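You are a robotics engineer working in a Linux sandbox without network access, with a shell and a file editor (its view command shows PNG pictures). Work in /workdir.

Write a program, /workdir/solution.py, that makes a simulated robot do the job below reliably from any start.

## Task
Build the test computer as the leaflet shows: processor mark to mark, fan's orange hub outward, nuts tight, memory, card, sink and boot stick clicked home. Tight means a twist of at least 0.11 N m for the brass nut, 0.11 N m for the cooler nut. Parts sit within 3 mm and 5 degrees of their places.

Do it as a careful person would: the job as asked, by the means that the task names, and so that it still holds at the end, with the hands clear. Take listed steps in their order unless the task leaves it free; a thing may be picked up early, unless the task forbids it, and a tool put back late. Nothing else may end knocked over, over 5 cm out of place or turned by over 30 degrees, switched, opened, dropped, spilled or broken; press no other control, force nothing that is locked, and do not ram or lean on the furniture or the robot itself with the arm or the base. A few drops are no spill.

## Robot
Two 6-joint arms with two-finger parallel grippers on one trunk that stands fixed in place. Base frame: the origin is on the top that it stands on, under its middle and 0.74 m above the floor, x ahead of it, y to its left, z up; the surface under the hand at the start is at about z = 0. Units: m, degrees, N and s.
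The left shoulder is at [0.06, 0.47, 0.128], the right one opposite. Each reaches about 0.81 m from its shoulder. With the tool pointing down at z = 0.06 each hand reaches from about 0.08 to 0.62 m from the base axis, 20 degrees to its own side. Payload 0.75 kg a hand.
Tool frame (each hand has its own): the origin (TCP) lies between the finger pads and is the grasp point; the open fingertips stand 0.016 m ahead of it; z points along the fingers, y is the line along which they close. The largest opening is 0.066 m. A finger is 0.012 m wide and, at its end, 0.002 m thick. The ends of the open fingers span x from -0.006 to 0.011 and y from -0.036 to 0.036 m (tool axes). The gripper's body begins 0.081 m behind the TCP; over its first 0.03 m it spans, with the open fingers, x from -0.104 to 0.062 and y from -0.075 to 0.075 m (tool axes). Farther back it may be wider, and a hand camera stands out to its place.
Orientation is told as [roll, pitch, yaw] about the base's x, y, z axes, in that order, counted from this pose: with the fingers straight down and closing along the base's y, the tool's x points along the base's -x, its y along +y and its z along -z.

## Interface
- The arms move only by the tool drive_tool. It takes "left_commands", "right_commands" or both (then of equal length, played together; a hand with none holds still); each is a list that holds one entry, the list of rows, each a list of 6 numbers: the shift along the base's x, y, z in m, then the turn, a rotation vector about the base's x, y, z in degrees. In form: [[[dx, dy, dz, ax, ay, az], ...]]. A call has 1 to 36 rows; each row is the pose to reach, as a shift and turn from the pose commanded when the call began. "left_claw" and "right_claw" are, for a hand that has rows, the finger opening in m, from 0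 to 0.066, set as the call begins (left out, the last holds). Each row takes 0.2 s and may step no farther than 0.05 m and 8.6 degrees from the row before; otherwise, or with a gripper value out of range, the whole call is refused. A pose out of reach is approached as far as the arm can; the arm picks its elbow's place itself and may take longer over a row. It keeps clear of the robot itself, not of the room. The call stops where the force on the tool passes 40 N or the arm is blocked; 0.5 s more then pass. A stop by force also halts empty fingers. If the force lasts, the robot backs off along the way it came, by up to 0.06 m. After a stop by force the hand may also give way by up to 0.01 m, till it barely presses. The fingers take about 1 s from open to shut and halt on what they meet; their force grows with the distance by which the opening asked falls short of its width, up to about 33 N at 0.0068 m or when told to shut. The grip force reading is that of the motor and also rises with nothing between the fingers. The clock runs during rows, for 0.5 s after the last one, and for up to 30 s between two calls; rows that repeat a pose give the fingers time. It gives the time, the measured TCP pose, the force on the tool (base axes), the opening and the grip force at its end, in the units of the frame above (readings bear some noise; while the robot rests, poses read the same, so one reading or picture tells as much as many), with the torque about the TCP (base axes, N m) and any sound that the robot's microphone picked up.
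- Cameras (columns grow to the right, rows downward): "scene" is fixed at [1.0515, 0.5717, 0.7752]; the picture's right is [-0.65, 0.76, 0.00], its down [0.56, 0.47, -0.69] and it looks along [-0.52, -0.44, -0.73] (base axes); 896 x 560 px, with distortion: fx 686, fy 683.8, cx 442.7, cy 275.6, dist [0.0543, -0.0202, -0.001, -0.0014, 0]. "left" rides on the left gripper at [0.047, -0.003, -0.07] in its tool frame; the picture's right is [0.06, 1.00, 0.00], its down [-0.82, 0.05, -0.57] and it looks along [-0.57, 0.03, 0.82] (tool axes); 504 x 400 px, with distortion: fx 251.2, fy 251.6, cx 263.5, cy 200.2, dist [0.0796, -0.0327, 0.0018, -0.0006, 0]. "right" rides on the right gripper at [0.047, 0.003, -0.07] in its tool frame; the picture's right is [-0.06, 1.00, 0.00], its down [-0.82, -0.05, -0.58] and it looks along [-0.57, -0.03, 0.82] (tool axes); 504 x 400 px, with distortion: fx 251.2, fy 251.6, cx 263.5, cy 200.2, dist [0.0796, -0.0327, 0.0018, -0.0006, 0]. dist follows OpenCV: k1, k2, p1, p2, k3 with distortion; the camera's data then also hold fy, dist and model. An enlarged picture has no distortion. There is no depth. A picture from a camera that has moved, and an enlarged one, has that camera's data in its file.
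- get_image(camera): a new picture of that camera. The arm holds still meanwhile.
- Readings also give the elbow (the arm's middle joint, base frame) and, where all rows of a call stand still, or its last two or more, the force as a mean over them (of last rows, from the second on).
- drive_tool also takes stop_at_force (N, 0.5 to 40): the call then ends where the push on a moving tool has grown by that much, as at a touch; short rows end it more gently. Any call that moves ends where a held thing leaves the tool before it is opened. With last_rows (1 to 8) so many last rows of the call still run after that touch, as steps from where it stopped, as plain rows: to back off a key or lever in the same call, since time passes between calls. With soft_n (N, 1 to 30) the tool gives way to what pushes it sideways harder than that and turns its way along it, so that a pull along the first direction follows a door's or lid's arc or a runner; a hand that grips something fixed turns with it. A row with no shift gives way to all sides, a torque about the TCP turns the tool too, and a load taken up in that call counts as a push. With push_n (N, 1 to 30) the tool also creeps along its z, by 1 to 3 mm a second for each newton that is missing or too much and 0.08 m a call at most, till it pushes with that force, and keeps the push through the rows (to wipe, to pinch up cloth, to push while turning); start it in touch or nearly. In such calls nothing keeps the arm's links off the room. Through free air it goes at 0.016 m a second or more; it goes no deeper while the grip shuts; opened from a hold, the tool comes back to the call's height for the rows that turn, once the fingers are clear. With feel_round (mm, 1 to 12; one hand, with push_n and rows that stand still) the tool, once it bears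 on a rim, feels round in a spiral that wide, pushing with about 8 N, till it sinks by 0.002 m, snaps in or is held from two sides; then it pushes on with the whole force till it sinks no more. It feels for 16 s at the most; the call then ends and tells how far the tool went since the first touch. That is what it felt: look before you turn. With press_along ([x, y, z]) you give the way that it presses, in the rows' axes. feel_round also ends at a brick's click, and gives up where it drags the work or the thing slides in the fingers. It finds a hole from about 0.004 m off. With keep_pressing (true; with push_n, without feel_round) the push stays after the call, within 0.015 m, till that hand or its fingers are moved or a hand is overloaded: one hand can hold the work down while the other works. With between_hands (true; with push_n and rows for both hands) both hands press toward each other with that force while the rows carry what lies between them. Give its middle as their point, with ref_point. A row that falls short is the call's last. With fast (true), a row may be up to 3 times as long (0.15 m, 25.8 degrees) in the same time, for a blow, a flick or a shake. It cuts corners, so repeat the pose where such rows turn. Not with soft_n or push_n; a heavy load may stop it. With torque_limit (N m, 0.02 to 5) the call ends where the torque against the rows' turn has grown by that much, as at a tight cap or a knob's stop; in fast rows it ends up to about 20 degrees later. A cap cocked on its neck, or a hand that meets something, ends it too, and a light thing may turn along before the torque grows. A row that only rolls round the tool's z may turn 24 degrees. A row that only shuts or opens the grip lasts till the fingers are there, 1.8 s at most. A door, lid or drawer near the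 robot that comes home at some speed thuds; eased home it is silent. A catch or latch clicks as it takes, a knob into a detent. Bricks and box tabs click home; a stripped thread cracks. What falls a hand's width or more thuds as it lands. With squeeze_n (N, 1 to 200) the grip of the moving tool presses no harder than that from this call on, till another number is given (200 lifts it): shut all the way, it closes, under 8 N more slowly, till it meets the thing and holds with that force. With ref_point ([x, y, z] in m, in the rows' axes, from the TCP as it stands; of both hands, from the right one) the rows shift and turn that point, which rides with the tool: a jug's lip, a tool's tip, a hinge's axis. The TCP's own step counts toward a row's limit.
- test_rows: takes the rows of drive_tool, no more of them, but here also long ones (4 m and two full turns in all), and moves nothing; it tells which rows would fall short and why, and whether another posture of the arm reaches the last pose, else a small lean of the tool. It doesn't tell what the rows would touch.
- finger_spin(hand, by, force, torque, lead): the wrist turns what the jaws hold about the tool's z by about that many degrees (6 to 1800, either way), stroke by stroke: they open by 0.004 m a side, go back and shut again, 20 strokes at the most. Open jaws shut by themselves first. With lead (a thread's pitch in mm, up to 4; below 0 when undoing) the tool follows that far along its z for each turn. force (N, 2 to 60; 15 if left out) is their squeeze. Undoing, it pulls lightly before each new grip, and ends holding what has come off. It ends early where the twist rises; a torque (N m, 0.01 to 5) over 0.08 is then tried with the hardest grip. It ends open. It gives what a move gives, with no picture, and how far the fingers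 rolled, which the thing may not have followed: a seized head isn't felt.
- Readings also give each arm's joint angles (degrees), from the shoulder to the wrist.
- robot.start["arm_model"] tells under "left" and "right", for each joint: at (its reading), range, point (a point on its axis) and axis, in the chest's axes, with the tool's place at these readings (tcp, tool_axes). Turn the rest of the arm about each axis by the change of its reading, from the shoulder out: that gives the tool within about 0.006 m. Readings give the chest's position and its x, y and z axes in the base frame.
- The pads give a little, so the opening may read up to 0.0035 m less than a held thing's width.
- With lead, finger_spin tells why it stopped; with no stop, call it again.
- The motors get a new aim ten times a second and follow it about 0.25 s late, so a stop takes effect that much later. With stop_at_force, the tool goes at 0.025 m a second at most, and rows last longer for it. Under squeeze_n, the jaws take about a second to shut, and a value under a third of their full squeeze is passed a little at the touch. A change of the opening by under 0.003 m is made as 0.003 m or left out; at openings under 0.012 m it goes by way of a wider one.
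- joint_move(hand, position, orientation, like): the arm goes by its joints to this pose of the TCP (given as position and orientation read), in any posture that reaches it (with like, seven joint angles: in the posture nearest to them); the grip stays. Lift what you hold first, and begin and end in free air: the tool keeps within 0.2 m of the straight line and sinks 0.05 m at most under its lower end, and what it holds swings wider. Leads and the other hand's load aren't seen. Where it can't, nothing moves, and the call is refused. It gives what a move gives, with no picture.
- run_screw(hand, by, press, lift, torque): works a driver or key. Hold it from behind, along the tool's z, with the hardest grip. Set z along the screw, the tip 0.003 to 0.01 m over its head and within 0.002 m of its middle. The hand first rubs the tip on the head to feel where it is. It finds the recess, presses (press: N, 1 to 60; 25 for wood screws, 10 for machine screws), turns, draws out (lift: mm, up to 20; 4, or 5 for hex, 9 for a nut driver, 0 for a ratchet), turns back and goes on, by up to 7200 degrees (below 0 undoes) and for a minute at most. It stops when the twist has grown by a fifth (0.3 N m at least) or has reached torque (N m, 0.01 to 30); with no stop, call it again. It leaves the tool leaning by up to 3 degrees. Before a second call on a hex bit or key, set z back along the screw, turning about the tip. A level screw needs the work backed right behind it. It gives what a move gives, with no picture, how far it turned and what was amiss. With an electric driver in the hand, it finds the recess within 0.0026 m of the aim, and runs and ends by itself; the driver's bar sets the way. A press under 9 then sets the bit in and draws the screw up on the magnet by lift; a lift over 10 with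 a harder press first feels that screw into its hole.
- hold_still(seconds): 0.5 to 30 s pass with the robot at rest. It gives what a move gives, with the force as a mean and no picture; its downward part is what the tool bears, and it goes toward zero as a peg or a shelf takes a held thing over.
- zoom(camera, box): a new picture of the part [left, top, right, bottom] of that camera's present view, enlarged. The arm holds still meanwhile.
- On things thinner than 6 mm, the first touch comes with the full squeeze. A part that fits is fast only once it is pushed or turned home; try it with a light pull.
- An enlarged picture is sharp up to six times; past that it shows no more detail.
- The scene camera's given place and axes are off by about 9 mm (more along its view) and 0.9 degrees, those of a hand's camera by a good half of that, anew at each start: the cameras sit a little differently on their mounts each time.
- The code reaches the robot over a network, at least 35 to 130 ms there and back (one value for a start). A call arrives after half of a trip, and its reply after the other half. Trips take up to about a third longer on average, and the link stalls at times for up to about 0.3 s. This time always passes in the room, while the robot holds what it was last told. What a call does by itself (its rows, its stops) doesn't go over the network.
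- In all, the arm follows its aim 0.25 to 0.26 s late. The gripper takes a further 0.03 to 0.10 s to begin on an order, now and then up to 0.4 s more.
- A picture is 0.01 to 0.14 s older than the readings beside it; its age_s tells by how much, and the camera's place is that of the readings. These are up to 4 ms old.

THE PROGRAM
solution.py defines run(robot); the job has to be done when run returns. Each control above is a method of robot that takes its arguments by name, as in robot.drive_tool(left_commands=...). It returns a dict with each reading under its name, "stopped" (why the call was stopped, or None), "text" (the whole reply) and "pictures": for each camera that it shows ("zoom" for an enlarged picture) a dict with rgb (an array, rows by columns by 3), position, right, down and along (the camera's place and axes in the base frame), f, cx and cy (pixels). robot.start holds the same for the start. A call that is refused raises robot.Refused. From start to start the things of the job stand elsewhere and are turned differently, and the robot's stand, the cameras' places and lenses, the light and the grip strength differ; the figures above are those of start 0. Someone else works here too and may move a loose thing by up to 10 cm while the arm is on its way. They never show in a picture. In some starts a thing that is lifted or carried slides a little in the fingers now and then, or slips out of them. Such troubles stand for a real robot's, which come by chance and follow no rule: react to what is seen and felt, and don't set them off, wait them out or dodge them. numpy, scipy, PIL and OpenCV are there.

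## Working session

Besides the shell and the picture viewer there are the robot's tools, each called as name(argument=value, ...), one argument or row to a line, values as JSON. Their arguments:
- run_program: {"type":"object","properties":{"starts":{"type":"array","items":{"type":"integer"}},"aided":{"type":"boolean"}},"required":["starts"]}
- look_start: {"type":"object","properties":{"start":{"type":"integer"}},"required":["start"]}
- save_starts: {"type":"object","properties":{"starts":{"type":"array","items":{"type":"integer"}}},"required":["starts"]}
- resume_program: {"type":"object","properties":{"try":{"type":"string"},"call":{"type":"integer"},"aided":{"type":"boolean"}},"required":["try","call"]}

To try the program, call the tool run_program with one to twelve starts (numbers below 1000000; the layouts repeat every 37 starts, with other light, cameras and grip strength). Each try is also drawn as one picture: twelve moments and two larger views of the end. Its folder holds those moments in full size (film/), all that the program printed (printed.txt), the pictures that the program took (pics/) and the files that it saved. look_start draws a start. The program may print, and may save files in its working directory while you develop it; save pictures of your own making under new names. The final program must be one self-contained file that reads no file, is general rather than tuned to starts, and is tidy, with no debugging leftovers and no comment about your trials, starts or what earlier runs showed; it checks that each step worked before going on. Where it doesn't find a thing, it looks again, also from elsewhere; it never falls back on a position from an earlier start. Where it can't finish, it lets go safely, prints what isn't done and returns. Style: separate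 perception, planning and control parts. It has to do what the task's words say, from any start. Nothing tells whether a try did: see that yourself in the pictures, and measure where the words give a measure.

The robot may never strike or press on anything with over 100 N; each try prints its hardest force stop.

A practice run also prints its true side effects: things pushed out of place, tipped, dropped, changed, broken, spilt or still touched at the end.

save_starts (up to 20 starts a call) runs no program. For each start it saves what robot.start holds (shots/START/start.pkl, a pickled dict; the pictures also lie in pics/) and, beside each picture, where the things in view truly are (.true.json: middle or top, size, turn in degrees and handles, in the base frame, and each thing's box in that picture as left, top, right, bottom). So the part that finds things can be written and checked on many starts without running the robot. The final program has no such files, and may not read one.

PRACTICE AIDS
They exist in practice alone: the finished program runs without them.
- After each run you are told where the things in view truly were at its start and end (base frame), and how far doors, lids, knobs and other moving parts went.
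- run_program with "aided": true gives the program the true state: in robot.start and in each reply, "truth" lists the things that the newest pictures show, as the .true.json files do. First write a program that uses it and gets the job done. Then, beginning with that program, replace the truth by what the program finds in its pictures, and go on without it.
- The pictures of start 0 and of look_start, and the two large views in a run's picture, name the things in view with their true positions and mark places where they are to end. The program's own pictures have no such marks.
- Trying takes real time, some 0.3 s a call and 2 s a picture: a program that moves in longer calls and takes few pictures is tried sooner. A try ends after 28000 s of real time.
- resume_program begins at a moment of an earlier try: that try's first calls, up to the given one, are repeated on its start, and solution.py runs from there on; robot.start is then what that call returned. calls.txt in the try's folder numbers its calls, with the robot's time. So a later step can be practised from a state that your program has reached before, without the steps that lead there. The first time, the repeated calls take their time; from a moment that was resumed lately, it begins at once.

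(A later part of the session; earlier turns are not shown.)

View /workdir/runs/001_start0/film.png

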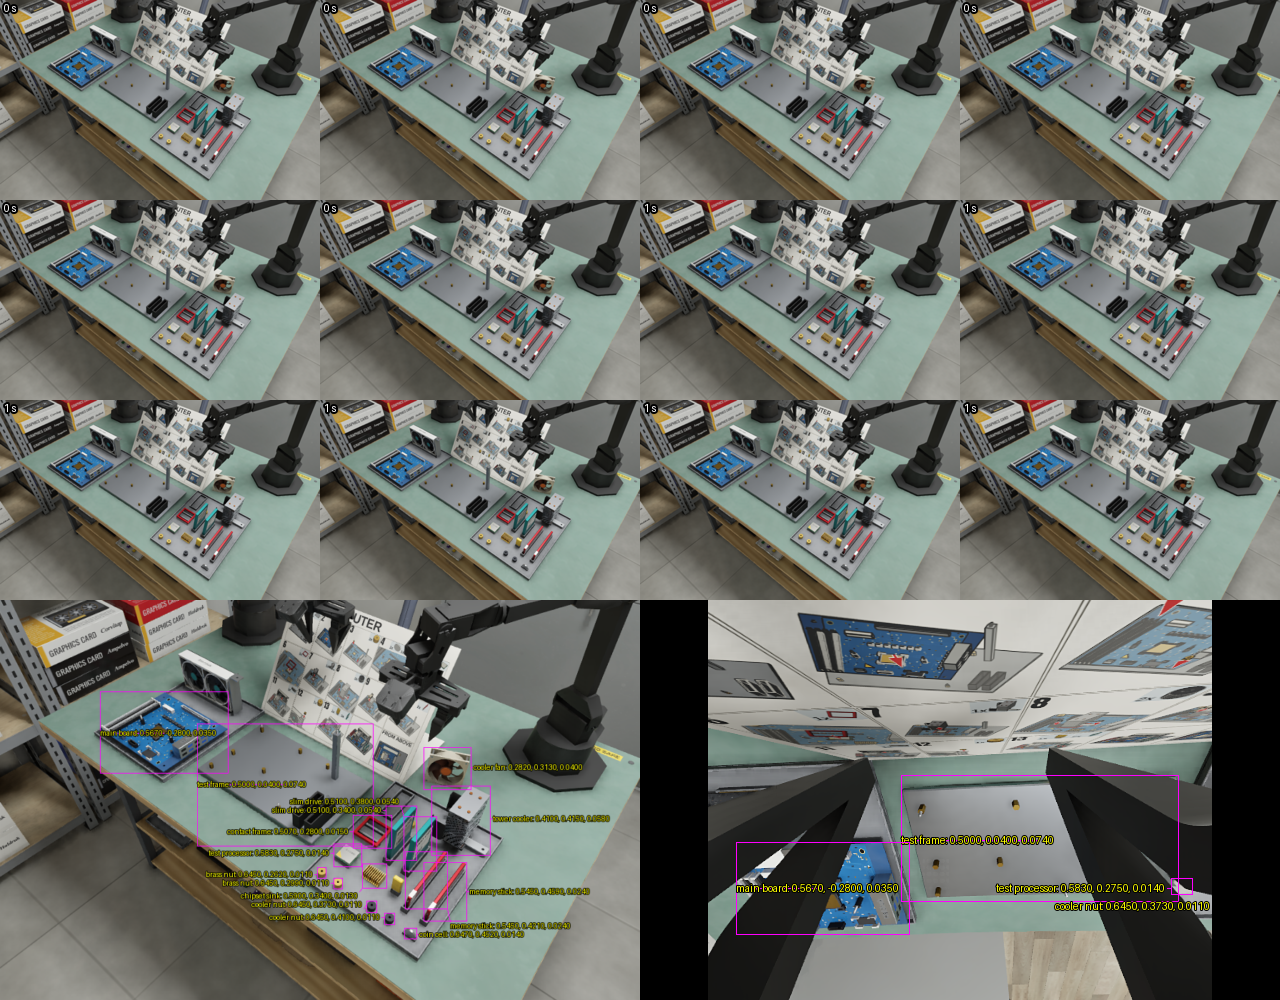

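View /workdir/runs/001_start0/pics/001_zoom.png

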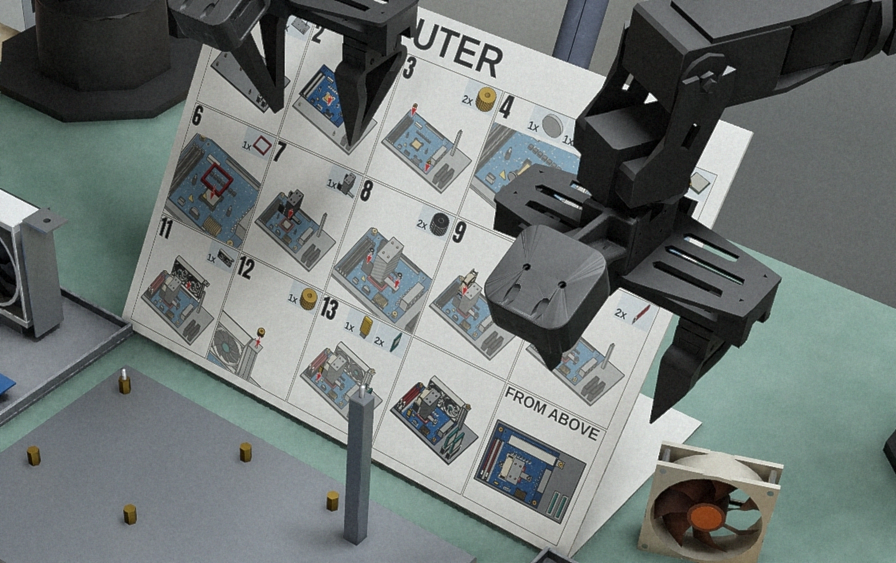

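View /workdir/runs/001_start0/pics/006_zoom.png

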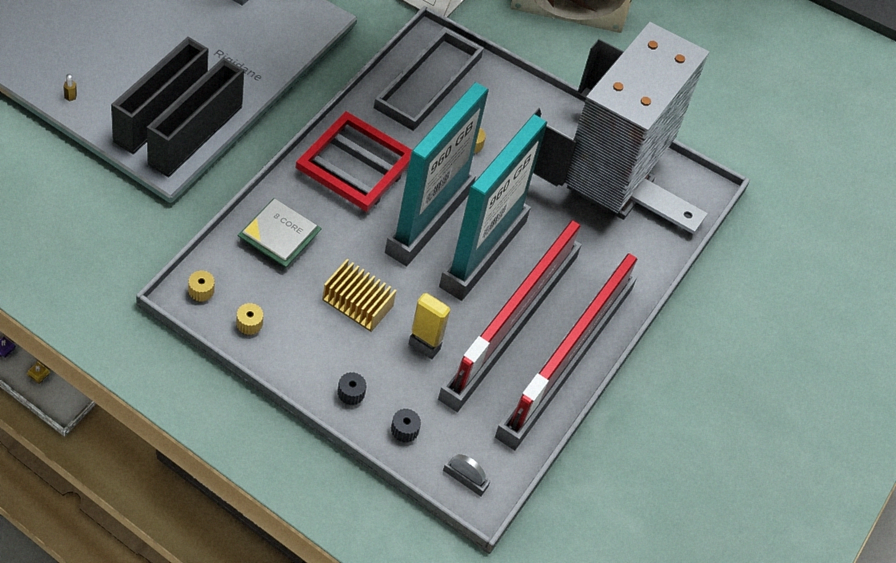

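View /workdir/runs/001_start0/pics/007_zoom.png

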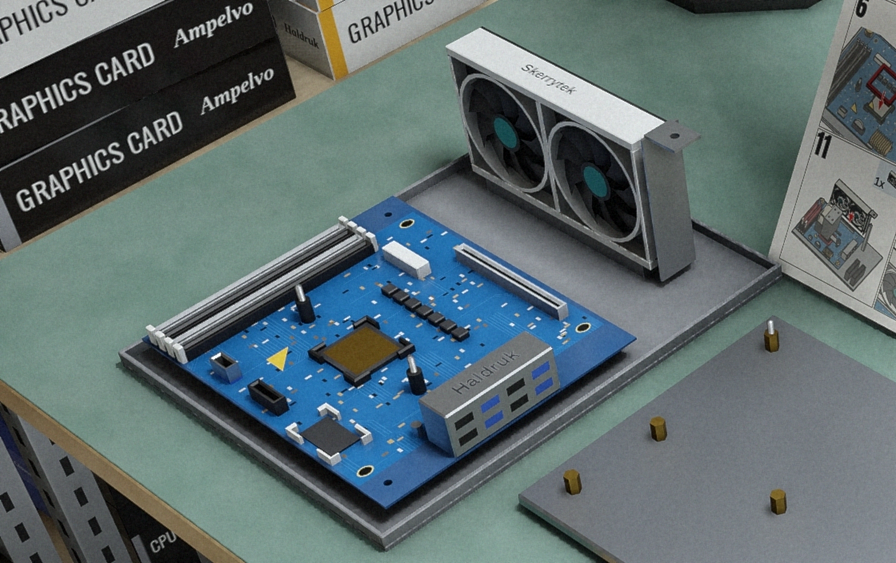

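View /workdir/runs/001_start0/pics/008_zoom.png

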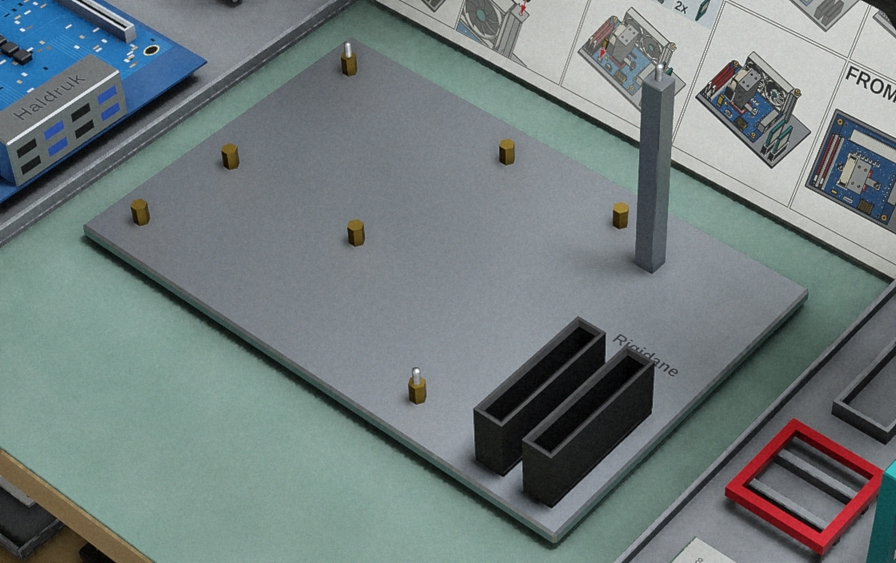

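```bash
cd /workdir; python3 - <<'EOF'
import json, pickle
from PIL import Image
ims=[]
for s in range(20):
    d=pickle.load(open(f'shots/{s}/start.pkl','rb'))
    ims.append(Image.fromarray(d['pictures']['scene']['rgb']))
    t=json.load(open(f'shots/{s}/pics/000_scene.true.json'))
    print(s, d['left_position'], d['right_position'], d['chest position'], d['pictures']['scene']['position'], d['pictures']['scene']['f'])
    print('   ', '; '.join(f"{x['name']} {x['centre']} {x['yaw']}" for x in t['things']))
for k in range(2):
    W=Image.new('RGB',(640*3,400*3))
    for i,im in enumerate(ims[k*9:k*9+9]):
        W.paste(im.resize((640,400)),(640*(i%3),400*(i//3)))
    W.save(f'pics/layouts{k}.png')
print(d['pictures']['scene'].keys())
EOF
```

```text
0 [0.4075, 0.2776, 0.2128] [0.2845, -0.0313, 0.2106] [0.0, -0.0001, 0.128] [1.0515 0.5717 0.7752] 686.0
    test frame [0.5, 0.04, 0.074] 90.0; main board [0.567, -0.28, 0.035] 90.0; coin cell [0.647, 0.452, 0.014] 90.0; test processor [0.583, 0.275, 0.014] 90.0; contact frame [0.507, 0.28, 0.015] 90.0; tower cooler [0.41, 0.415, 0.058] 90.0; cooler fan [0.282, 0.313, 0.04] -158.0; slim drive [0.51, 0.34, 0.054] 90.0; slim drive [0.51, 0.38, 0.054] 90.0; brass nut [0.645, 0.262, 0.011] 90.0; brass nut [0.645, 0.299, 0.011] 90.0; chipset sink [0.59, 0.34, 0.013] 90.0; cooler nut [0.645, 0.373, 0.011] 90.0; cooler nut [0.645, 0.41, 0.011] 90.0; memory stick [0.545, 0.421, 0.024] 90.0; memory stick [0.545, 0.459, 0.024] 90.0
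1 [0.2965, 0.1942, 0.3018] [0.3287, -0.1254, 0.2122] [0.0001, -0.0, 0.128] [0.7438 0.6982 0.6868] 621.8
    test frame [0.45, -0.06, 0.074] 90.0; main board [0.517, -0.38, 0.035] 90.0; coin cell [0.597, 0.352, 0.014] 90.0; test processor [0.533, 0.175, 0.014] 90.0; contact frame [0.457, 0.18, 0.015] 90.0; tower cooler [0.36, 0.315, 0.058] 90.0; cooler fan [0.192, 0.219, 0.04] -104.0; slim drive [0.46, 0.24, 0.054] 90.0; slim drive [0.46, 0.28, 0.054] 90.0; brass nut [0.598, 0.232, 0.011] -9.0; brass nut [0.595, 0.199, 0.011] 90.0; chipset sink [0.593, 0.311, 0.013] -4.0; cooler nut [0.595, 0.273, 0.011] 90.0; cooler nut [0.493, 0.394, 0.007] -4.0; memory stick [0.495, 0.321, 0.024] 90.0; memory stick [0.495, 0.359, 0.024] 90.0
2 [0.3312, 0.2555, 0.2653] [0.3464, -0.0593, 0.2107] [0.0001, 0.0001, 0.128] [0.7762 0.6826 0.7847] 653.3
    test frame [0.4, 0.04, 0.074] 90.0; main board [0.467, -0.28, 0.035] 90.0; coin cell [0.547, 0.452, 0.014] 90.0; test processor [0.483, 0.275, 0.014] 90.0; contact frame [0.407, 0.28, 0.015] 90.0; tower cooler [0.31, 0.415, 0.058] 90.0; cooler fan [0.208, 0.301, 0.04] -110.0; slim drive [0.41, 0.34, 0.054] 90.0; slim drive [0.41, 0.38, 0.054] 90.0; brass nut [0.584, 0.329, 0.007] -36.0; brass nut [0.545, 0.299, 0.011] 90.0; chipset sink [0.51, 0.342, 0.013] -87.0; cooler nut [0.545, 0.373, 0.011] 90.0; cooler nut [0.587, 0.397, 0.007] -74.0; memory stick [0.445, 0.421, 0.024] 90.0; memory stick [0.445, 0.459, 0.024] 90.0
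3 [0.3035, 0.7396, 0.2283] [0.3217, -0.1436, 0.2126] [0.0001, 0.0, 0.1278] [1.0436 0.6169 1.0577] 752.5
    test frame [0.45, -0.06, 0.074] 90.0; main board [0.517, -0.38, 0.035] 90.0; coin cell [0.597, 0.352, 0.014] 90.0; test processor [0.533, 0.175, 0.014] 90.0; contact frame [0.457, 0.18, 0.015] 90.0; tower cooler [0.35, 0.273, 0.058] -106.0; cooler fan [0.36, 0.175, 0.044] 90.0; slim drive [0.46, 0.24, 0.054] 90.0; slim drive [0.46, 0.28, 0.054] 90.0; brass nut [0.595, 0.162, 0.011] 90.0; brass nut [0.604, 0.394, 0.007] 137.0; chipset sink [0.54, 0.24, 0.013] 90.0; cooler nut [0.595, 0.273, 0.011] 90.0; cooler nut [0.341, 0.373, 0.011] -49.0; memory stick [0.495, 0.321, 0.024] 90.0; memory stick [0.495, 0.359, 0.024] 90.0
4 [0.3055, 0.7369, 0.2013] [0.32, -0.1472, 0.212] [0.0001, 0.0002, 0.1279] [0.8594 0.0713 1.2577] 692.6
    test frame [0.45, -0.06, 0.074] 90.0; main board [0.517, -0.38, 0.035] 90.0; coin cell [0.597, 0.352, 0.014] 90.0; test processor [0.533, 0.175, 0.014] 90.0; contact frame [0.457, 0.18, 0.015] 90.0; tower cooler [0.36, 0.315, 0.058] 90.0; cooler fan [0.36, 0.175, 0.044] 90.0; slim drive [0.46, 0.24, 0.054] 90.0; slim drive [0.46, 0.28, 0.054] 90.0; brass nut [0.595, 0.162, 0.011] 90.0; brass nut [0.595, 0.199, 0.011] 90.0; chipset sink [0.54, 0.24, 0.013] 90.0; cooler nut [0.597, 0.244, 0.011] -149.0; cooler nut [0.595, 0.31, 0.011] 90.0; memory stick [0.495, 0.321, 0.024] 90.0; memory stick [0.495, 0.359, 0.024] 90.0
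5 [0.3036, 0.7402, 0.2455] [0.3338, -0.11, 0.2122] [0.0001, 0.0, 0.1279] [0.8265 0.0764 1.2267] 666.9
    test frame [0.45, -0.06, 0.074] 90.0; main board [0.517, -0.38, 0.035] 90.0; coin cell [0.597, 0.352, 0.014] 90.0; test processor [0.533, 0.175, 0.014] 90.0; contact frame [0.457, 0.18, 0.015] 90.0; tower cooler [0.36, 0.315, 0.058] 90.0; cooler fan [0.207, 0.217, 0.04] -56.0; slim drive [0.46, 0.24, 0.054] 90.0; slim drive [0.46, 0.28, 0.054] 90.0; brass nut [0.595, 0.162, 0.011] 90.0; brass nut [0.595, 0.199, 0.011] 90.0; chipset sink [0.54, 0.24, 0.013] 90.0; cooler nut [0.595, 0.273, 0.011] 90.0; cooler nut [0.595, 0.31, 0.011] 90.0; memory stick [0.495, 0.321, 0.024] 90.0; memory stick [0.495, 0.359, 0.024] 90.0
6 [0.2839, 0.7561, 0.2396] [0.3376, -0.098, 0.2116] [0.0, 0.0, 0.128] [0.9771 0.9343 0.8803] 752.5
    test frame [0.497, -0.02, 0.074] 91.0; main board [0.567, -0.339, 0.035] 91.0; coin cell [0.639, 0.394, 0.014] 91.0; test processor [0.577, 0.216, 0.014] 91.0; contact frame [0.501, 0.22, 0.015] 91.0; tower cooler [0.402, 0.354, 0.058] 91.0; cooler fan [0.404, 0.214, 0.044] 91.0; slim drive [0.503, 0.28, 0.054] 91.0; slim drive [0.503, 0.32, 0.054] 91.0; brass nut [0.678, 0.334, 0.007] -174.0; brass nut [0.639, 0.241, 0.011] 91.0; chipset sink [0.583, 0.281, 0.013] 91.0; cooler nut [0.638, 0.315, 0.011] 91.0; cooler nut [0.638, 0.352, 0.011] 91.0; memory stick [0.538, 0.361, 0.024] 91.0; memory stick [0.537, 0.399, 0.024] 91.0
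7 [0.3909, 0.2819, 0.2132] [0.3354, -0.1052, 0.2113] [-0.0001, 0.0001, 0.128] [ 0.9228 -0.0567  1.0505] 752.5
    test frame [0.5, -0.01, 0.074] 90.0; main board [0.567, -0.33, 0.035] 90.0; coin cell [0.647, 0.402, 0.014] 90.0; test processor [0.583, 0.225, 0.014] 90.0; contact frame [0.507, 0.23, 0.015] 90.0; tower cooler [0.41, 0.365, 0.058] 90.0; cooler fan [0.41, 0.225, 0.044] 90.0; slim drive [0.51, 0.29, 0.054] 90.0; slim drive [0.51, 0.33, 0.054] 90.0; brass nut [0.645, 0.212, 0.011] 90.0; brass nut [0.685, 0.315, 0.007] -140.0; chipset sink [0.59, 0.29, 0.013] 90.0; cooler nut [0.632, 0.293, 0.011] -9.0; cooler nut [0.634, 0.34, 0.011] -105.0; memory stick [0.545, 0.371, 0.024] 90.0; memory stick [0.545, 0.409, 0.024] 90.0
8 [0.3605, 0.2645, 0.2428] [0.3462, -0.0558, 0.2107] [0.0001, 0.0001, 0.1279] [1.015  0.6468 0.789 ] 617.3
    test frame [0.45, 0.04, 0.074] 90.0; main board [0.517, -0.28, 0.035] 90.0; coin cell [0.597, 0.452, 0.014] 90.0; test processor [0.533, 0.275, 0.014] 90.0; contact frame [0.457, 0.28, 0.015] 90.0; tower cooler [0.36, 0.415, 0.058] 90.0; cooler fan [0.196, 0.311, 0.04] -44.0; slim drive [0.46, 0.34, 0.054] 90.0; slim drive [0.46, 0.38, 0.054] 90.0; brass nut [0.524, 0.547, 0.007] 76.0; brass nut [0.595, 0.299, 0.011] 90.0; chipset sink [0.378, 0.323, 0.013] -168.0; cooler nut [0.635, 0.459, 0.007] -64.0; cooler nut [0.595, 0.41, 0.011] 90.0; memory stick [0.495, 0.421, 0.024] 90.0; memory stick [0.495, 0.459, 0.024] 90.0
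9 [0.2986, 0.7434, 0.2029] [0.2703, -0.0956, 0.2123] [0.0, 0.0, 0.1279] [ 0.8042 -0.1455  1.2329] 605.3
    test frame [0.451, -0.051, 0.074] 89.0; main board [0.514, -0.372, 0.035] 89.0; coin cell [0.603, 0.359, 0.014] 89.0; test processor [0.536, 0.183, 0.014] 89.0; contact frame [0.46, 0.188, 0.015] 89.0; tower cooler [0.365, 0.324, 0.058] 89.0; cooler fan [0.363, 0.185, 0.044] 89.0; slim drive [0.464, 0.248, 0.054] 89.0; slim drive [0.465, 0.288, 0.054] 89.0; brass nut [0.633, 0.132, 0.007] -7.0; brass nut [0.599, 0.206, 0.011] 89.0; chipset sink [0.544, 0.248, 0.013] 89.0; cooler nut [0.6, 0.28, 0.011] 89.0; cooler nut [0.6, 0.317, 0.011] 89.0; memory stick [0.5, 0.329, 0.024] 89.0; memory stick [0.5, 0.367, 0.024] 89.0
10 [0.3221, 0.1476, 0.281] [0.3381, -0.0964, 0.2115] [-0.0, -0.0, 0.1279] [0.9866 0.6007 0.6744] 725.0
    test frame [0.4, -0.06, 0.074] 90.0; main board [0.467, -0.38, 0.035] 90.0; coin cell [0.547, 0.352, 0.014] 90.0; test processor [0.483, 0.175, 0.014] 90.0; contact frame [0.407, 0.18, 0.015] 90.0; tower cooler [0.31, 0.315, 0.058] 90.0; cooler fan [0.31, 0.175, 0.044] 90.0; slim drive [0.41, 0.24, 0.054] 90.0; slim drive [0.41, 0.28, 0.054] 90.0; brass nut [0.545, 0.162, 0.011] 90.0; brass nut [0.545, 0.199, 0.011] 90.0; chipset sink [0.49, 0.24, 0.013] 90.0; cooler nut [0.53, 0.277, 0.011] 94.0; cooler nut [0.545, 0.31, 0.011] 90.0; memory stick [0.445, 0.321, 0.024] 90.0; memory stick [0.445, 0.359, 0.024] 90.0
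11 [0.2966, 0.745, 0.2049] [0.3318, -0.1157, 0.2121] [-0.0, -0.0001, 0.128] [1.048  0.6929 1.0202] 752.5
    test frame [0.446, -0.049, 0.074] 90.0; main board [0.513, -0.369, 0.035] 90.0; coin cell [0.593, 0.363, 0.014] 90.0; test processor [0.529, 0.186, 0.014] 90.0; contact frame [0.453, 0.191, 0.015] 90.0; tower cooler [0.356, 0.326, 0.058] 90.0; cooler fan [0.356, 0.186, 0.044] 90.0; slim drive [0.456, 0.251, 0.054] 90.0; slim drive [0.456, 0.291, 0.054] 90.0; brass nut [0.591, 0.173, 0.011] 90.0; brass nut [0.631, 0.351, 0.007] 162.0; chipset sink [0.536, 0.251, 0.013] 90.0; cooler nut [0.604, 0.286, 0.011] 81.0; cooler nut [0.564, 0.302, 0.011] -60.0; memory stick [0.491, 0.332, 0.024] 90.0; memory stick [0.491, 0.37, 0.024] 90.0
12 [0.2371, 0.7849, 0.2357] [0.2853, -0.0326, 0.2109] [0.0, -0.0001, 0.1279] [0.864  0.2365 1.2506] 687.9
    test frame [0.5, 0.04, 0.074] 90.0; main board [0.567, -0.28, 0.035] 90.0; coin cell [0.647, 0.452, 0.014] 90.0; test processor [0.583, 0.275, 0.014] 90.0; contact frame [0.507, 0.28, 0.015] 90.0; tower cooler [0.41, 0.415, 0.058] 90.0; cooler fan [0.41, 0.275, 0.044] 90.0; slim drive [0.51, 0.34, 0.054] 90.0; slim drive [0.51, 0.38, 0.054] 90.0; brass nut [0.645, 0.262, 0.011] 90.0; brass nut [0.645, 0.299, 0.011] 90.0; chipset sink [0.59, 0.34, 0.013] 90.0; cooler nut [0.632, 0.51, 0.007] -66.0; cooler nut [0.645, 0.41, 0.011] 90.0; memory stick [0.545, 0.421, 0.024] 90.0; memory stick [0.545, 0.459, 0.024] 90.0
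13 [0.2995, 0.7441, 0.2553] [0.3308, -0.1208, 0.2424] [-0.0001, 0.0, 0.1279] [1.0866 0.6747 1.026 ] 752.5
    test frame [0.45, -0.06, 0.074] 90.0; main board [0.517, -0.38, 0.035] 90.0; coin cell [0.597, 0.352, 0.014] 90.0; test processor [0.533, 0.175, 0.014] 90.0; contact frame [0.457, 0.18, 0.015] 90.0; tower cooler [0.353, 0.36, 0.058] 179.0; cooler fan [0.36, 0.175, 0.044] 90.0; slim drive [0.46, 0.24, 0.054] 90.0; slim drive [0.46, 0.28, 0.054] 90.0; brass nut [0.595, 0.162, 0.011] 90.0; brass nut [0.595, 0.199, 0.011] 90.0; chipset sink [0.54, 0.24, 0.013] 90.0; cooler nut [0.635, 0.324, 0.007] -69.0; cooler nut [0.581, 0.232, 0.011] -63.0; memory stick [0.495, 0.321, 0.024] 90.0; memory stick [0.495, 0.359, 0.024] 90.0
14 [0.3734, 0.1857, 0.2118] [0.3357, -0.1054, 0.2119] [-0.0001, -0.0001, 0.128] [ 0.798  -0.6279  0.9335] 537.3
    test frame [0.45, -0.06, 0.074] 90.0; main board [0.517, -0.38, 0.035] 90.0; coin cell [0.597, 0.352, 0.014] 90.0; test processor [0.533, 0.175, 0.014] 90.0; contact frame [0.457, 0.18, 0.015] 90.0; tower cooler [0.36, 0.315, 0.058] 90.0; cooler fan [0.36, 0.175, 0.044] 90.0; slim drive [0.46, 0.24, 0.054] 90.0; slim drive [0.46, 0.28, 0.054] 90.0; brass nut [0.595, 0.162, 0.011] 90.0; brass nut [0.595, 0.199, 0.011] 90.0; chipset sink [0.54, 0.24, 0.013] 90.0; cooler nut [0.587, 0.252, 0.011] 120.0; memory stick [0.495, 0.321, 0.024] 90.0; memory stick [0.495, 0.359, 0.024] 90.0; video card [0.241, -0.477, 0.016] -91.0
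15 [0.3668, 0.1989, 0.2129] [0.2797, -0.0652, 0.256] [-0.0002, -0.0002, 0.1279] [ 0.862  -0.0873  1.0579] 752.5
    test frame [0.45, -0.06, 0.074] 90.0; main board [0.517, -0.38, 0.035] 90.0; coin cell [0.597, 0.352, 0.014] 90.0; test processor [0.533, 0.175, 0.014] 90.0; contact frame [0.457, 0.18, 0.015] 90.0; tower cooler [0.36, 0.315, 0.058] 90.0; cooler fan [0.36, 0.175, 0.044] 90.0; slim drive [0.46, 0.24, 0.054] 90.0; slim drive [0.46, 0.28, 0.054] 90.0; brass nut [0.595, 0.162, 0.011] 90.0; brass nut [0.631, 0.393, 0.007] 141.0; chipset sink [0.54, 0.24, 0.013] 90.0; cooler nut [0.58, 0.276, 0.011] 98.0; cooler nut [0.39, 0.213, 0.011] -15.0; memory stick [0.495, 0.321, 0.024] 90.0; memory stick [0.495, 0.359, 0.024] 90.0
16 [0.3704, 0.1939, 0.2125] [0.2789, -0.0696, 0.252] [0.0001, -0.0001, 0.1278] [ 0.7741 -0.5398  0.9435] 489.2
    test frame [0.45, -0.06, 0.074] 90.0; main board [0.517, -0.38, 0.035] 90.0; coin cell [0.597, 0.352, 0.014] 90.0; test processor [0.533, 0.175, 0.014] 90.0; contact frame [0.457, 0.18, 0.015] 90.0; tower cooler [0.36, 0.315, 0.058] 90.0; cooler fan [0.36, 0.175, 0.044] 90.0; slim drive [0.46, 0.24, 0.054] 90.0; slim drive [0.46, 0.28, 0.054] 90.0; brass nut [0.595, 0.162, 0.011] 90.0; brass nut [0.6, 0.394, 0.007] 96.0; chipset sink [0.54, 0.24, 0.013] 90.0; cooler nut [0.595, 0.273, 0.011] 90.0; cooler nut [0.388, 0.212, 0.011] 168.0; memory stick [0.495, 0.321, 0.024] 90.0; memory stick [0.495, 0.359, 0.024] 90.0
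17 [0.2921, 0.7488, 0.2049] [0.3405, -0.0887, 0.2112] [-0.0, -0.0, 0.1279] [ 0.8213 -0.1209  1.2217] 739.6
    test frame [0.45, -0.06, 0.074] 90.0; main board [0.517, -0.38, 0.035] 90.0; coin cell [0.597, 0.352, 0.014] 90.0; test processor [0.533, 0.175, 0.014] 90.0; contact frame [0.457, 0.18, 0.015] 90.0; tower cooler [0.36, 0.315, 0.058] 90.0; cooler fan [0.233, 0.222, 0.04] 159.0; slim drive [0.46, 0.24, 0.054] 90.0; slim drive [0.46, 0.28, 0.054] 90.0; brass nut [0.595, 0.162, 0.011] 90.0; brass nut [0.595, 0.199, 0.011] 90.0; chipset sink [0.54, 0.24, 0.013] 90.0; cooler nut [0.622, 0.393, 0.007] 130.0; cooler nut [0.595, 0.31, 0.011] 90.0; memory stick [0.495, 0.321, 0.024] 90.0; memory stick [0.495, 0.359, 0.024] 90.0
18 [0.3033, 0.7394, 0.2272] [0.3399, -0.0873, 0.2114] [-0.0, 0.0001, 0.1279] [0.956  1.0263 0.7071] 752.5
    test frame [0.45, -0.06, 0.074] 90.0; main board [0.517, -0.38, 0.035] 90.0; coin cell [0.597, 0.352, 0.014] 90.0; test processor [0.533, 0.175, 0.014] 90.0; contact frame [0.457, 0.18, 0.015] 90.0; tower cooler [0.36, 0.315, 0.058] 90.0; cooler fan [0.36, 0.175, 0.044] 90.0; slim drive [0.46, 0.24, 0.054] 90.0; slim drive [0.46, 0.28, 0.054] 90.0; brass nut [0.634, 0.252, 0.007] -100.0; brass nut [0.595, 0.199, 0.011] 90.0; chipset sink [0.54, 0.24, 0.013] 90.0; cooler nut [0.595, 0.273, 0.011] 90.0; cooler nut [0.634, 0.289, 0.007] -57.0; memory stick [0.495, 0.321, 0.024] 90.0; memory stick [0.495, 0.359, 0.024] 90.0
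19 [0.3075, 0.7353, 0.2037] [0.3329, -0.1139, 0.2116] [0.0001, -0.0001, 0.1277] [ 0.8218 -0.121   1.2401] 752.5
    test frame [0.45, -0.06, 0.074] 90.0; main board [0.517, -0.38, 0.035] 90.0; coin cell [0.597, 0.352, 0.014] 90.0; test processor [0.533, 0.175, 0.014] 90.0; contact frame [0.457, 0.18, 0.015] 90.0; tower cooler [0.36, 0.315, 0.058] 90.0; cooler fan [0.36, 0.175, 0.044] 90.0; slim drive [0.46, 0.24, 0.054] 90.0; slim drive [0.46, 0.28, 0.054] 90.0; brass nut [0.595, 0.162, 0.011] 90.0; brass nut [0.595, 0.199, 0.011] 90.0; chipset sink [0.386, 0.22, 0.013] -5.0; cooler nut [0.605, 0.23, 0.011] 105.0; cooler nut [0.601, 0.275, 0.011] 119.0; memory stick [0.495, 0.321, 0.024] 90.0; memory stick [0.495, 0.359, 0.024] 90.0
dict_keys(['position', 'right', 'down', 'along', 'f', 'cx', 'cy', 'fy', 'dist', 'model', 'age_s', 'rgb'])
```

View /workdir/pics/layouts0.png

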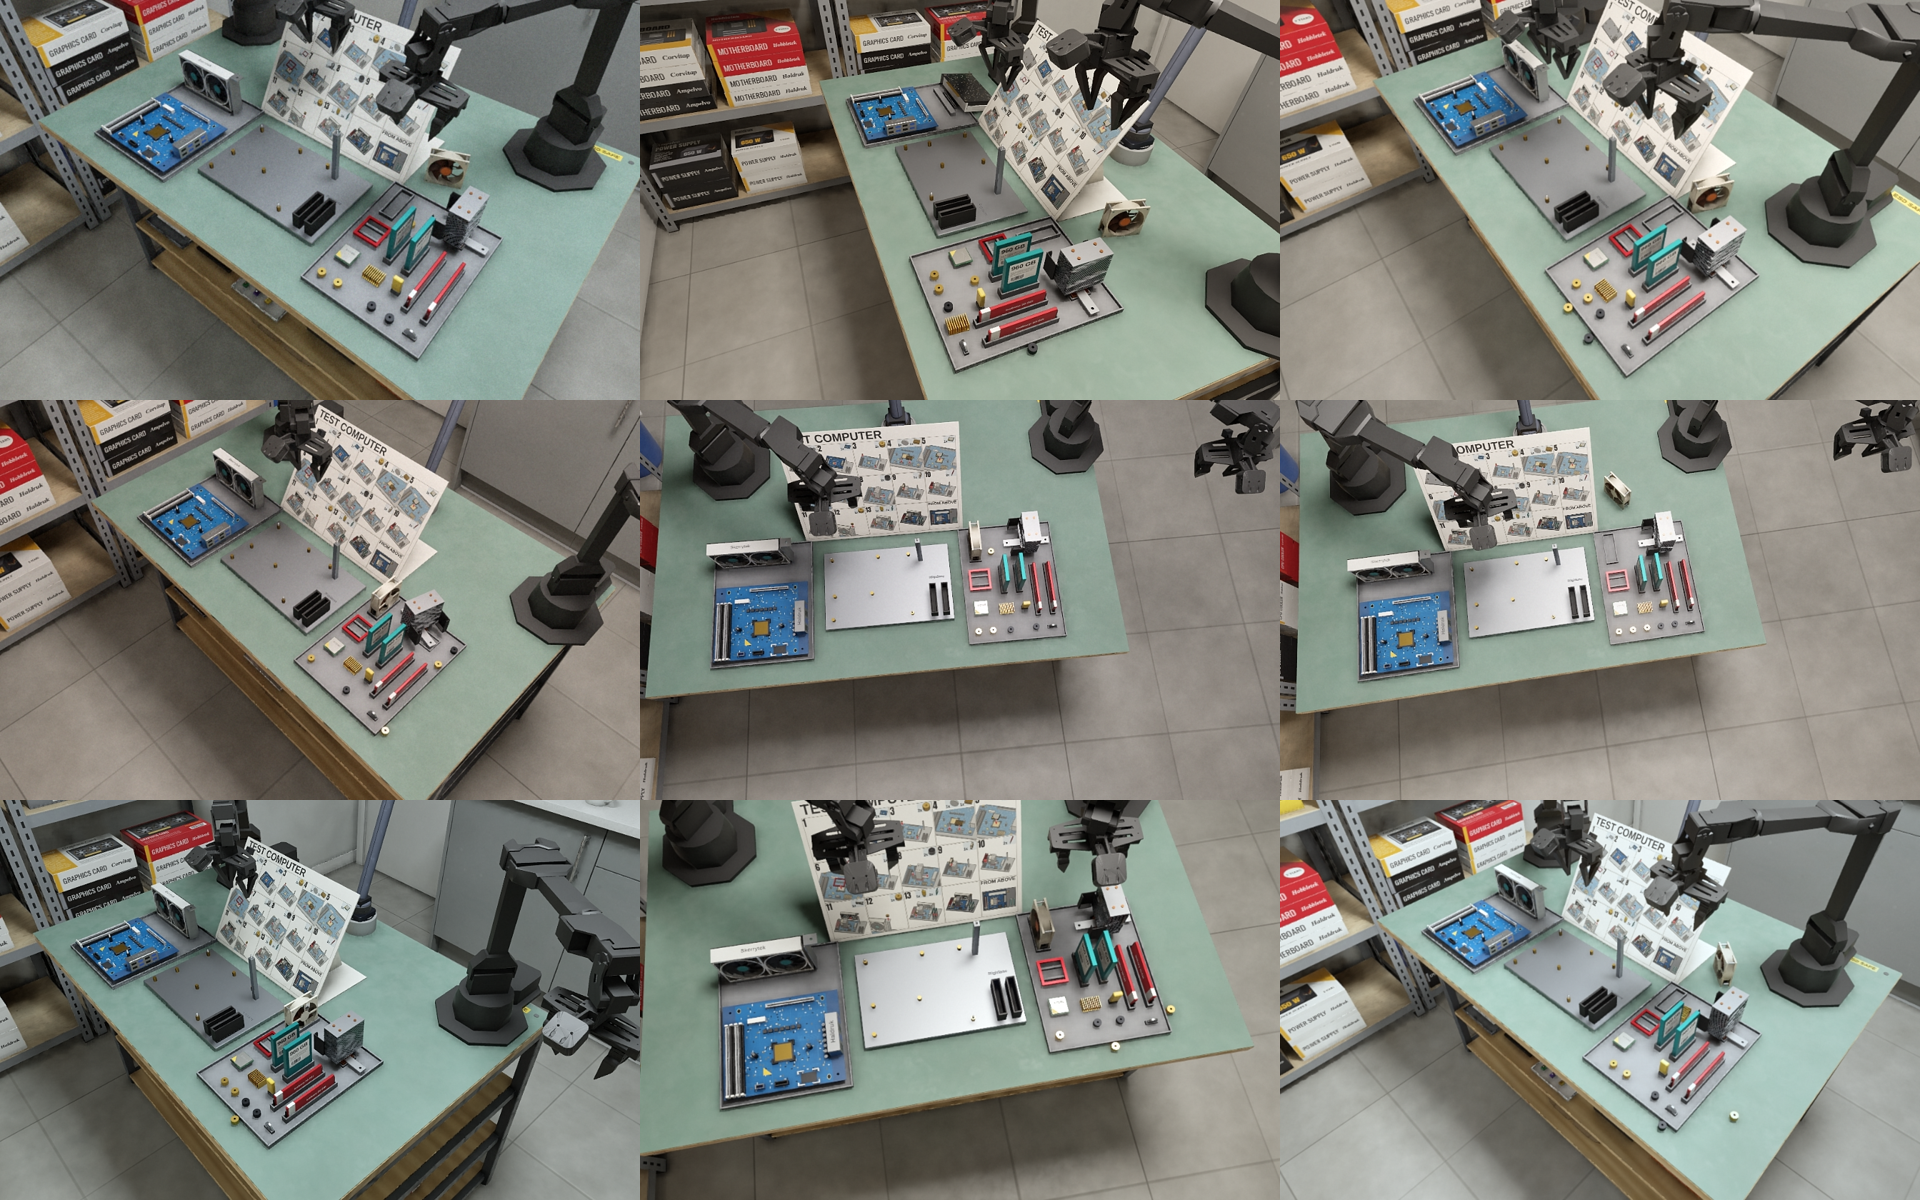

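```bash
cd /workdir; cat > solution.py <<'EOF'
import numpy as np
def run(robot):
    s = robot.start
    n=10
    r=robot.drive_tool(left_commands=[[[0,0.02*i,0.01*i,0,0,0] for i in range(1,n+1)]], right_commands=[[[0.0,-0.03*i,0.012*min(i*2,10),0,0,0] for i in range(1,n+1)]])
    print(r['text']); print(r.keys(), r['pictures'].keys())
    robot.get_image(camera='scene')
    for y in (-0,60,120):
        for x in (215,330,430):
            r = robot.zoom(camera='scene', box=[x,y,x+130,y+81])
EOF
```

```text
(no output)
```

run_program(
  starts=[7],
  aided=true,
)

```text
start 7: the program ran to its end; ended at 4 s after 11 calls; force stops 0; side effects: none; picture: runs/003_start7/film.png
truly, at the start (base frame, m): test frame middle [0.5, -0.01, 0.074], turned 90.0 degrees; main board middle [0.567, -0.33, 0.035], turned 90.0 degrees; coin cell middle [0.647, 0.402, 0.014], turned 90.0 degrees; test processor middle [0.583, 0.225, 0.014], turned 90.0 degrees; contact frame middle [0.507, 0.23, 0.015], turned 90.0 degrees; tower cooler middle [0.41, 0.365, 0.058], turned 90.0 degrees; cooler fan middle [0.41, 0.225, 0.044], turned 90.0 degrees; slim drive middle [0.51, 0.29, 0.054], turned 90.0 degrees; slim drive middle [0.51, 0.33, 0.054], turned 90.0 degrees; brass nut middle [0.645, 0.212, 0.011], turned 90.0 degrees; brass nut middle [0.685, 0.315, 0.007], turned -140.0 degrees; chipset sink middle [0.59, 0.29, 0.013], turned 90.0 degrees; cooler nut middle [0.632, 0.293, 0.011], turned -9.0 degrees; cooler nut middle [0.634, 0.34, 0.011], turned -105.0 degrees; memory stick middle [0.545, 0.371, 0.024], turned 90.0 degrees; memory stick middle [0.545, 0.409, 0.024], turned 90.0 degrees
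truly, at the end (base frame, m): test frame middle [0.5, -0.01, 0.074], turned 90.0 degrees; main board middle [0.567, -0.33, 0.035], turned 90.0 degrees; coin cell middle [0.647, 0.402, 0.014], turned 90.0 degrees; test processor middle [0.583, 0.225, 0.014], turned 90.0 degrees; contact frame middle [0.507, 0.23, 0.015], turned 90.0 degrees; tower cooler middle [0.41, 0.365, 0.058], turned 90.0 degrees; cooler fan middle [0.41, 0.225, 0.044], turned 90.0 degrees; slim drive middle [0.51, 0.29, 0.054], turned 90.0 degrees; slim drive middle [0.51, 0.33, 0.054], turned 90.0 degrees; brass nut middle [0.645, 0.212, 0.011], turned 90.0 degrees; brass nut middle [0.685, 0.315, 0.007], turned -140.0 degrees; chipset sink middle [0.59, 0.29, 0.013], turned 90.0 degrees; cooler nut middle [0.632, 0.293, 0.011], turned -9.0 degrees; cooler nut middle [0.634, 0.34, 0.011], turned -105.0 degrees; memory stick middle [0.545, 0.371, 0.024], turned 90.0 degrees; memory stick middle [0.545, 0.409, 0.024], turned 90.0 degrees
t: 2.6
left_position: [0.3904, 0.4802, 0.3116]
left_orientation: [-0.3, 1.6, -0.1]
left_force: [-3.5, -1.3, -4.8]
left_torque: [-0.04, -0.05, 0.05]
left_opening: 0.0659
left_grip_force: 0.1
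left_joint angles: [-1.9, -2.3, 0.0, 76.6, 0.3, 107.3, -2.0]
left_elbow: [0.107, 0.472, 0.43]
right_position: [0.3386, -0.4029, 0.3364]
right_orientation: [-0.2, 0.9, 0.3]
right_force: [5.7, 1.7, 4.9]
right_torque: [0.03, 0.12, -0.1]
right_opening: 0.0659
right_grip_force: 0.0
right_joint angles: [13.5, -9.7, 0.0, 79.8, 0.0, 111.0, 13.2]
right_elbow: [0.0682, -0.4682, 0.4339]
left joints allow a turn about the tool's z of: [170.0, -170.0]
right joints allow a turn about the tool's z of: [160.0, -180.0]
chest position: [-0.0001, 0.0001, 0.128]
chest axes: [[1.0, 0.0, 0.0], [0.0, 1.0, 0.0], [0.0, 0.0, 1.0]]
dict_keys(['stopped', 'text', 't', 'left_position', 'left_orientation', 'left_force', 'left_torque', 'left_opening', 'left_grip_force', 'left_joint angles', 'left_elbow', 'right_position', 'right_orientation', 'right_force', 'right_torque', 'right_opening', 'right_grip_force', 'right_joint angles', 'right_elbow', "left joints allow a turn about the tool's z of", "right joints allow a turn about the tool's z of", 'chest position', 'chest axes', 'truth', 'pictures']) dict_keys([])
```

```bash
cd /workdir; ls runs runs/003_start7/pics; cat runs/003_start7/pics/*zoom.json | head -c 600
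```

```text
runs:
001_start0
003_start7

runs/003_start7/pics:
000_left.json
000_left.png
000_right.json
000_right.png
000_scene.json
000_scene.png
002_scene.json
002_scene.png
003_zoom.json
003_zoom.png
004_zoom.json
004_zoom.png
005_zoom.json
005_zoom.png
006_zoom.json
006_zoom.png
007_zoom.json
007_zoom.png
008_zoom.json
008_zoom.png
009_zoom.json
009_zoom.png
010_zoom.json
010_zoom.png
011_zoom.json
011_zoom.png
{"position": [0.9228, -0.0567, 1.0505], "right": [0.1713, 0.9852, 0.0], "down": [0.9175, -0.1595, -0.3644], "along": [-0.359, 0.0624, -0.9312], "f": 5237.0, "cx": 1568.9, "cy": 1907.7, "age_s": 0.043}{"position": [0.9228, -0.0567, 1.0505], "right": [0.1713, 0.9852, 0.0], "down": [0.9175, -0.1595, -0.3644], "along": [-0.359, 0.0624, -0.9312], "f": 5214.1, "cx": 775.9, "cy": 1904.1, "age_s": 0.02}{"position": [0.9228, -0.0567, 1.0505], "right": [0.1713, 0.9852, 0.0], "down": [0.9175, -0.1595, -0.3644], "along": [-0.359, 0.0624, -0.9312], "f": 5210.8, "cx": 86.8, "cy": 1903.4, "age_s": 0.02}{"pos
```

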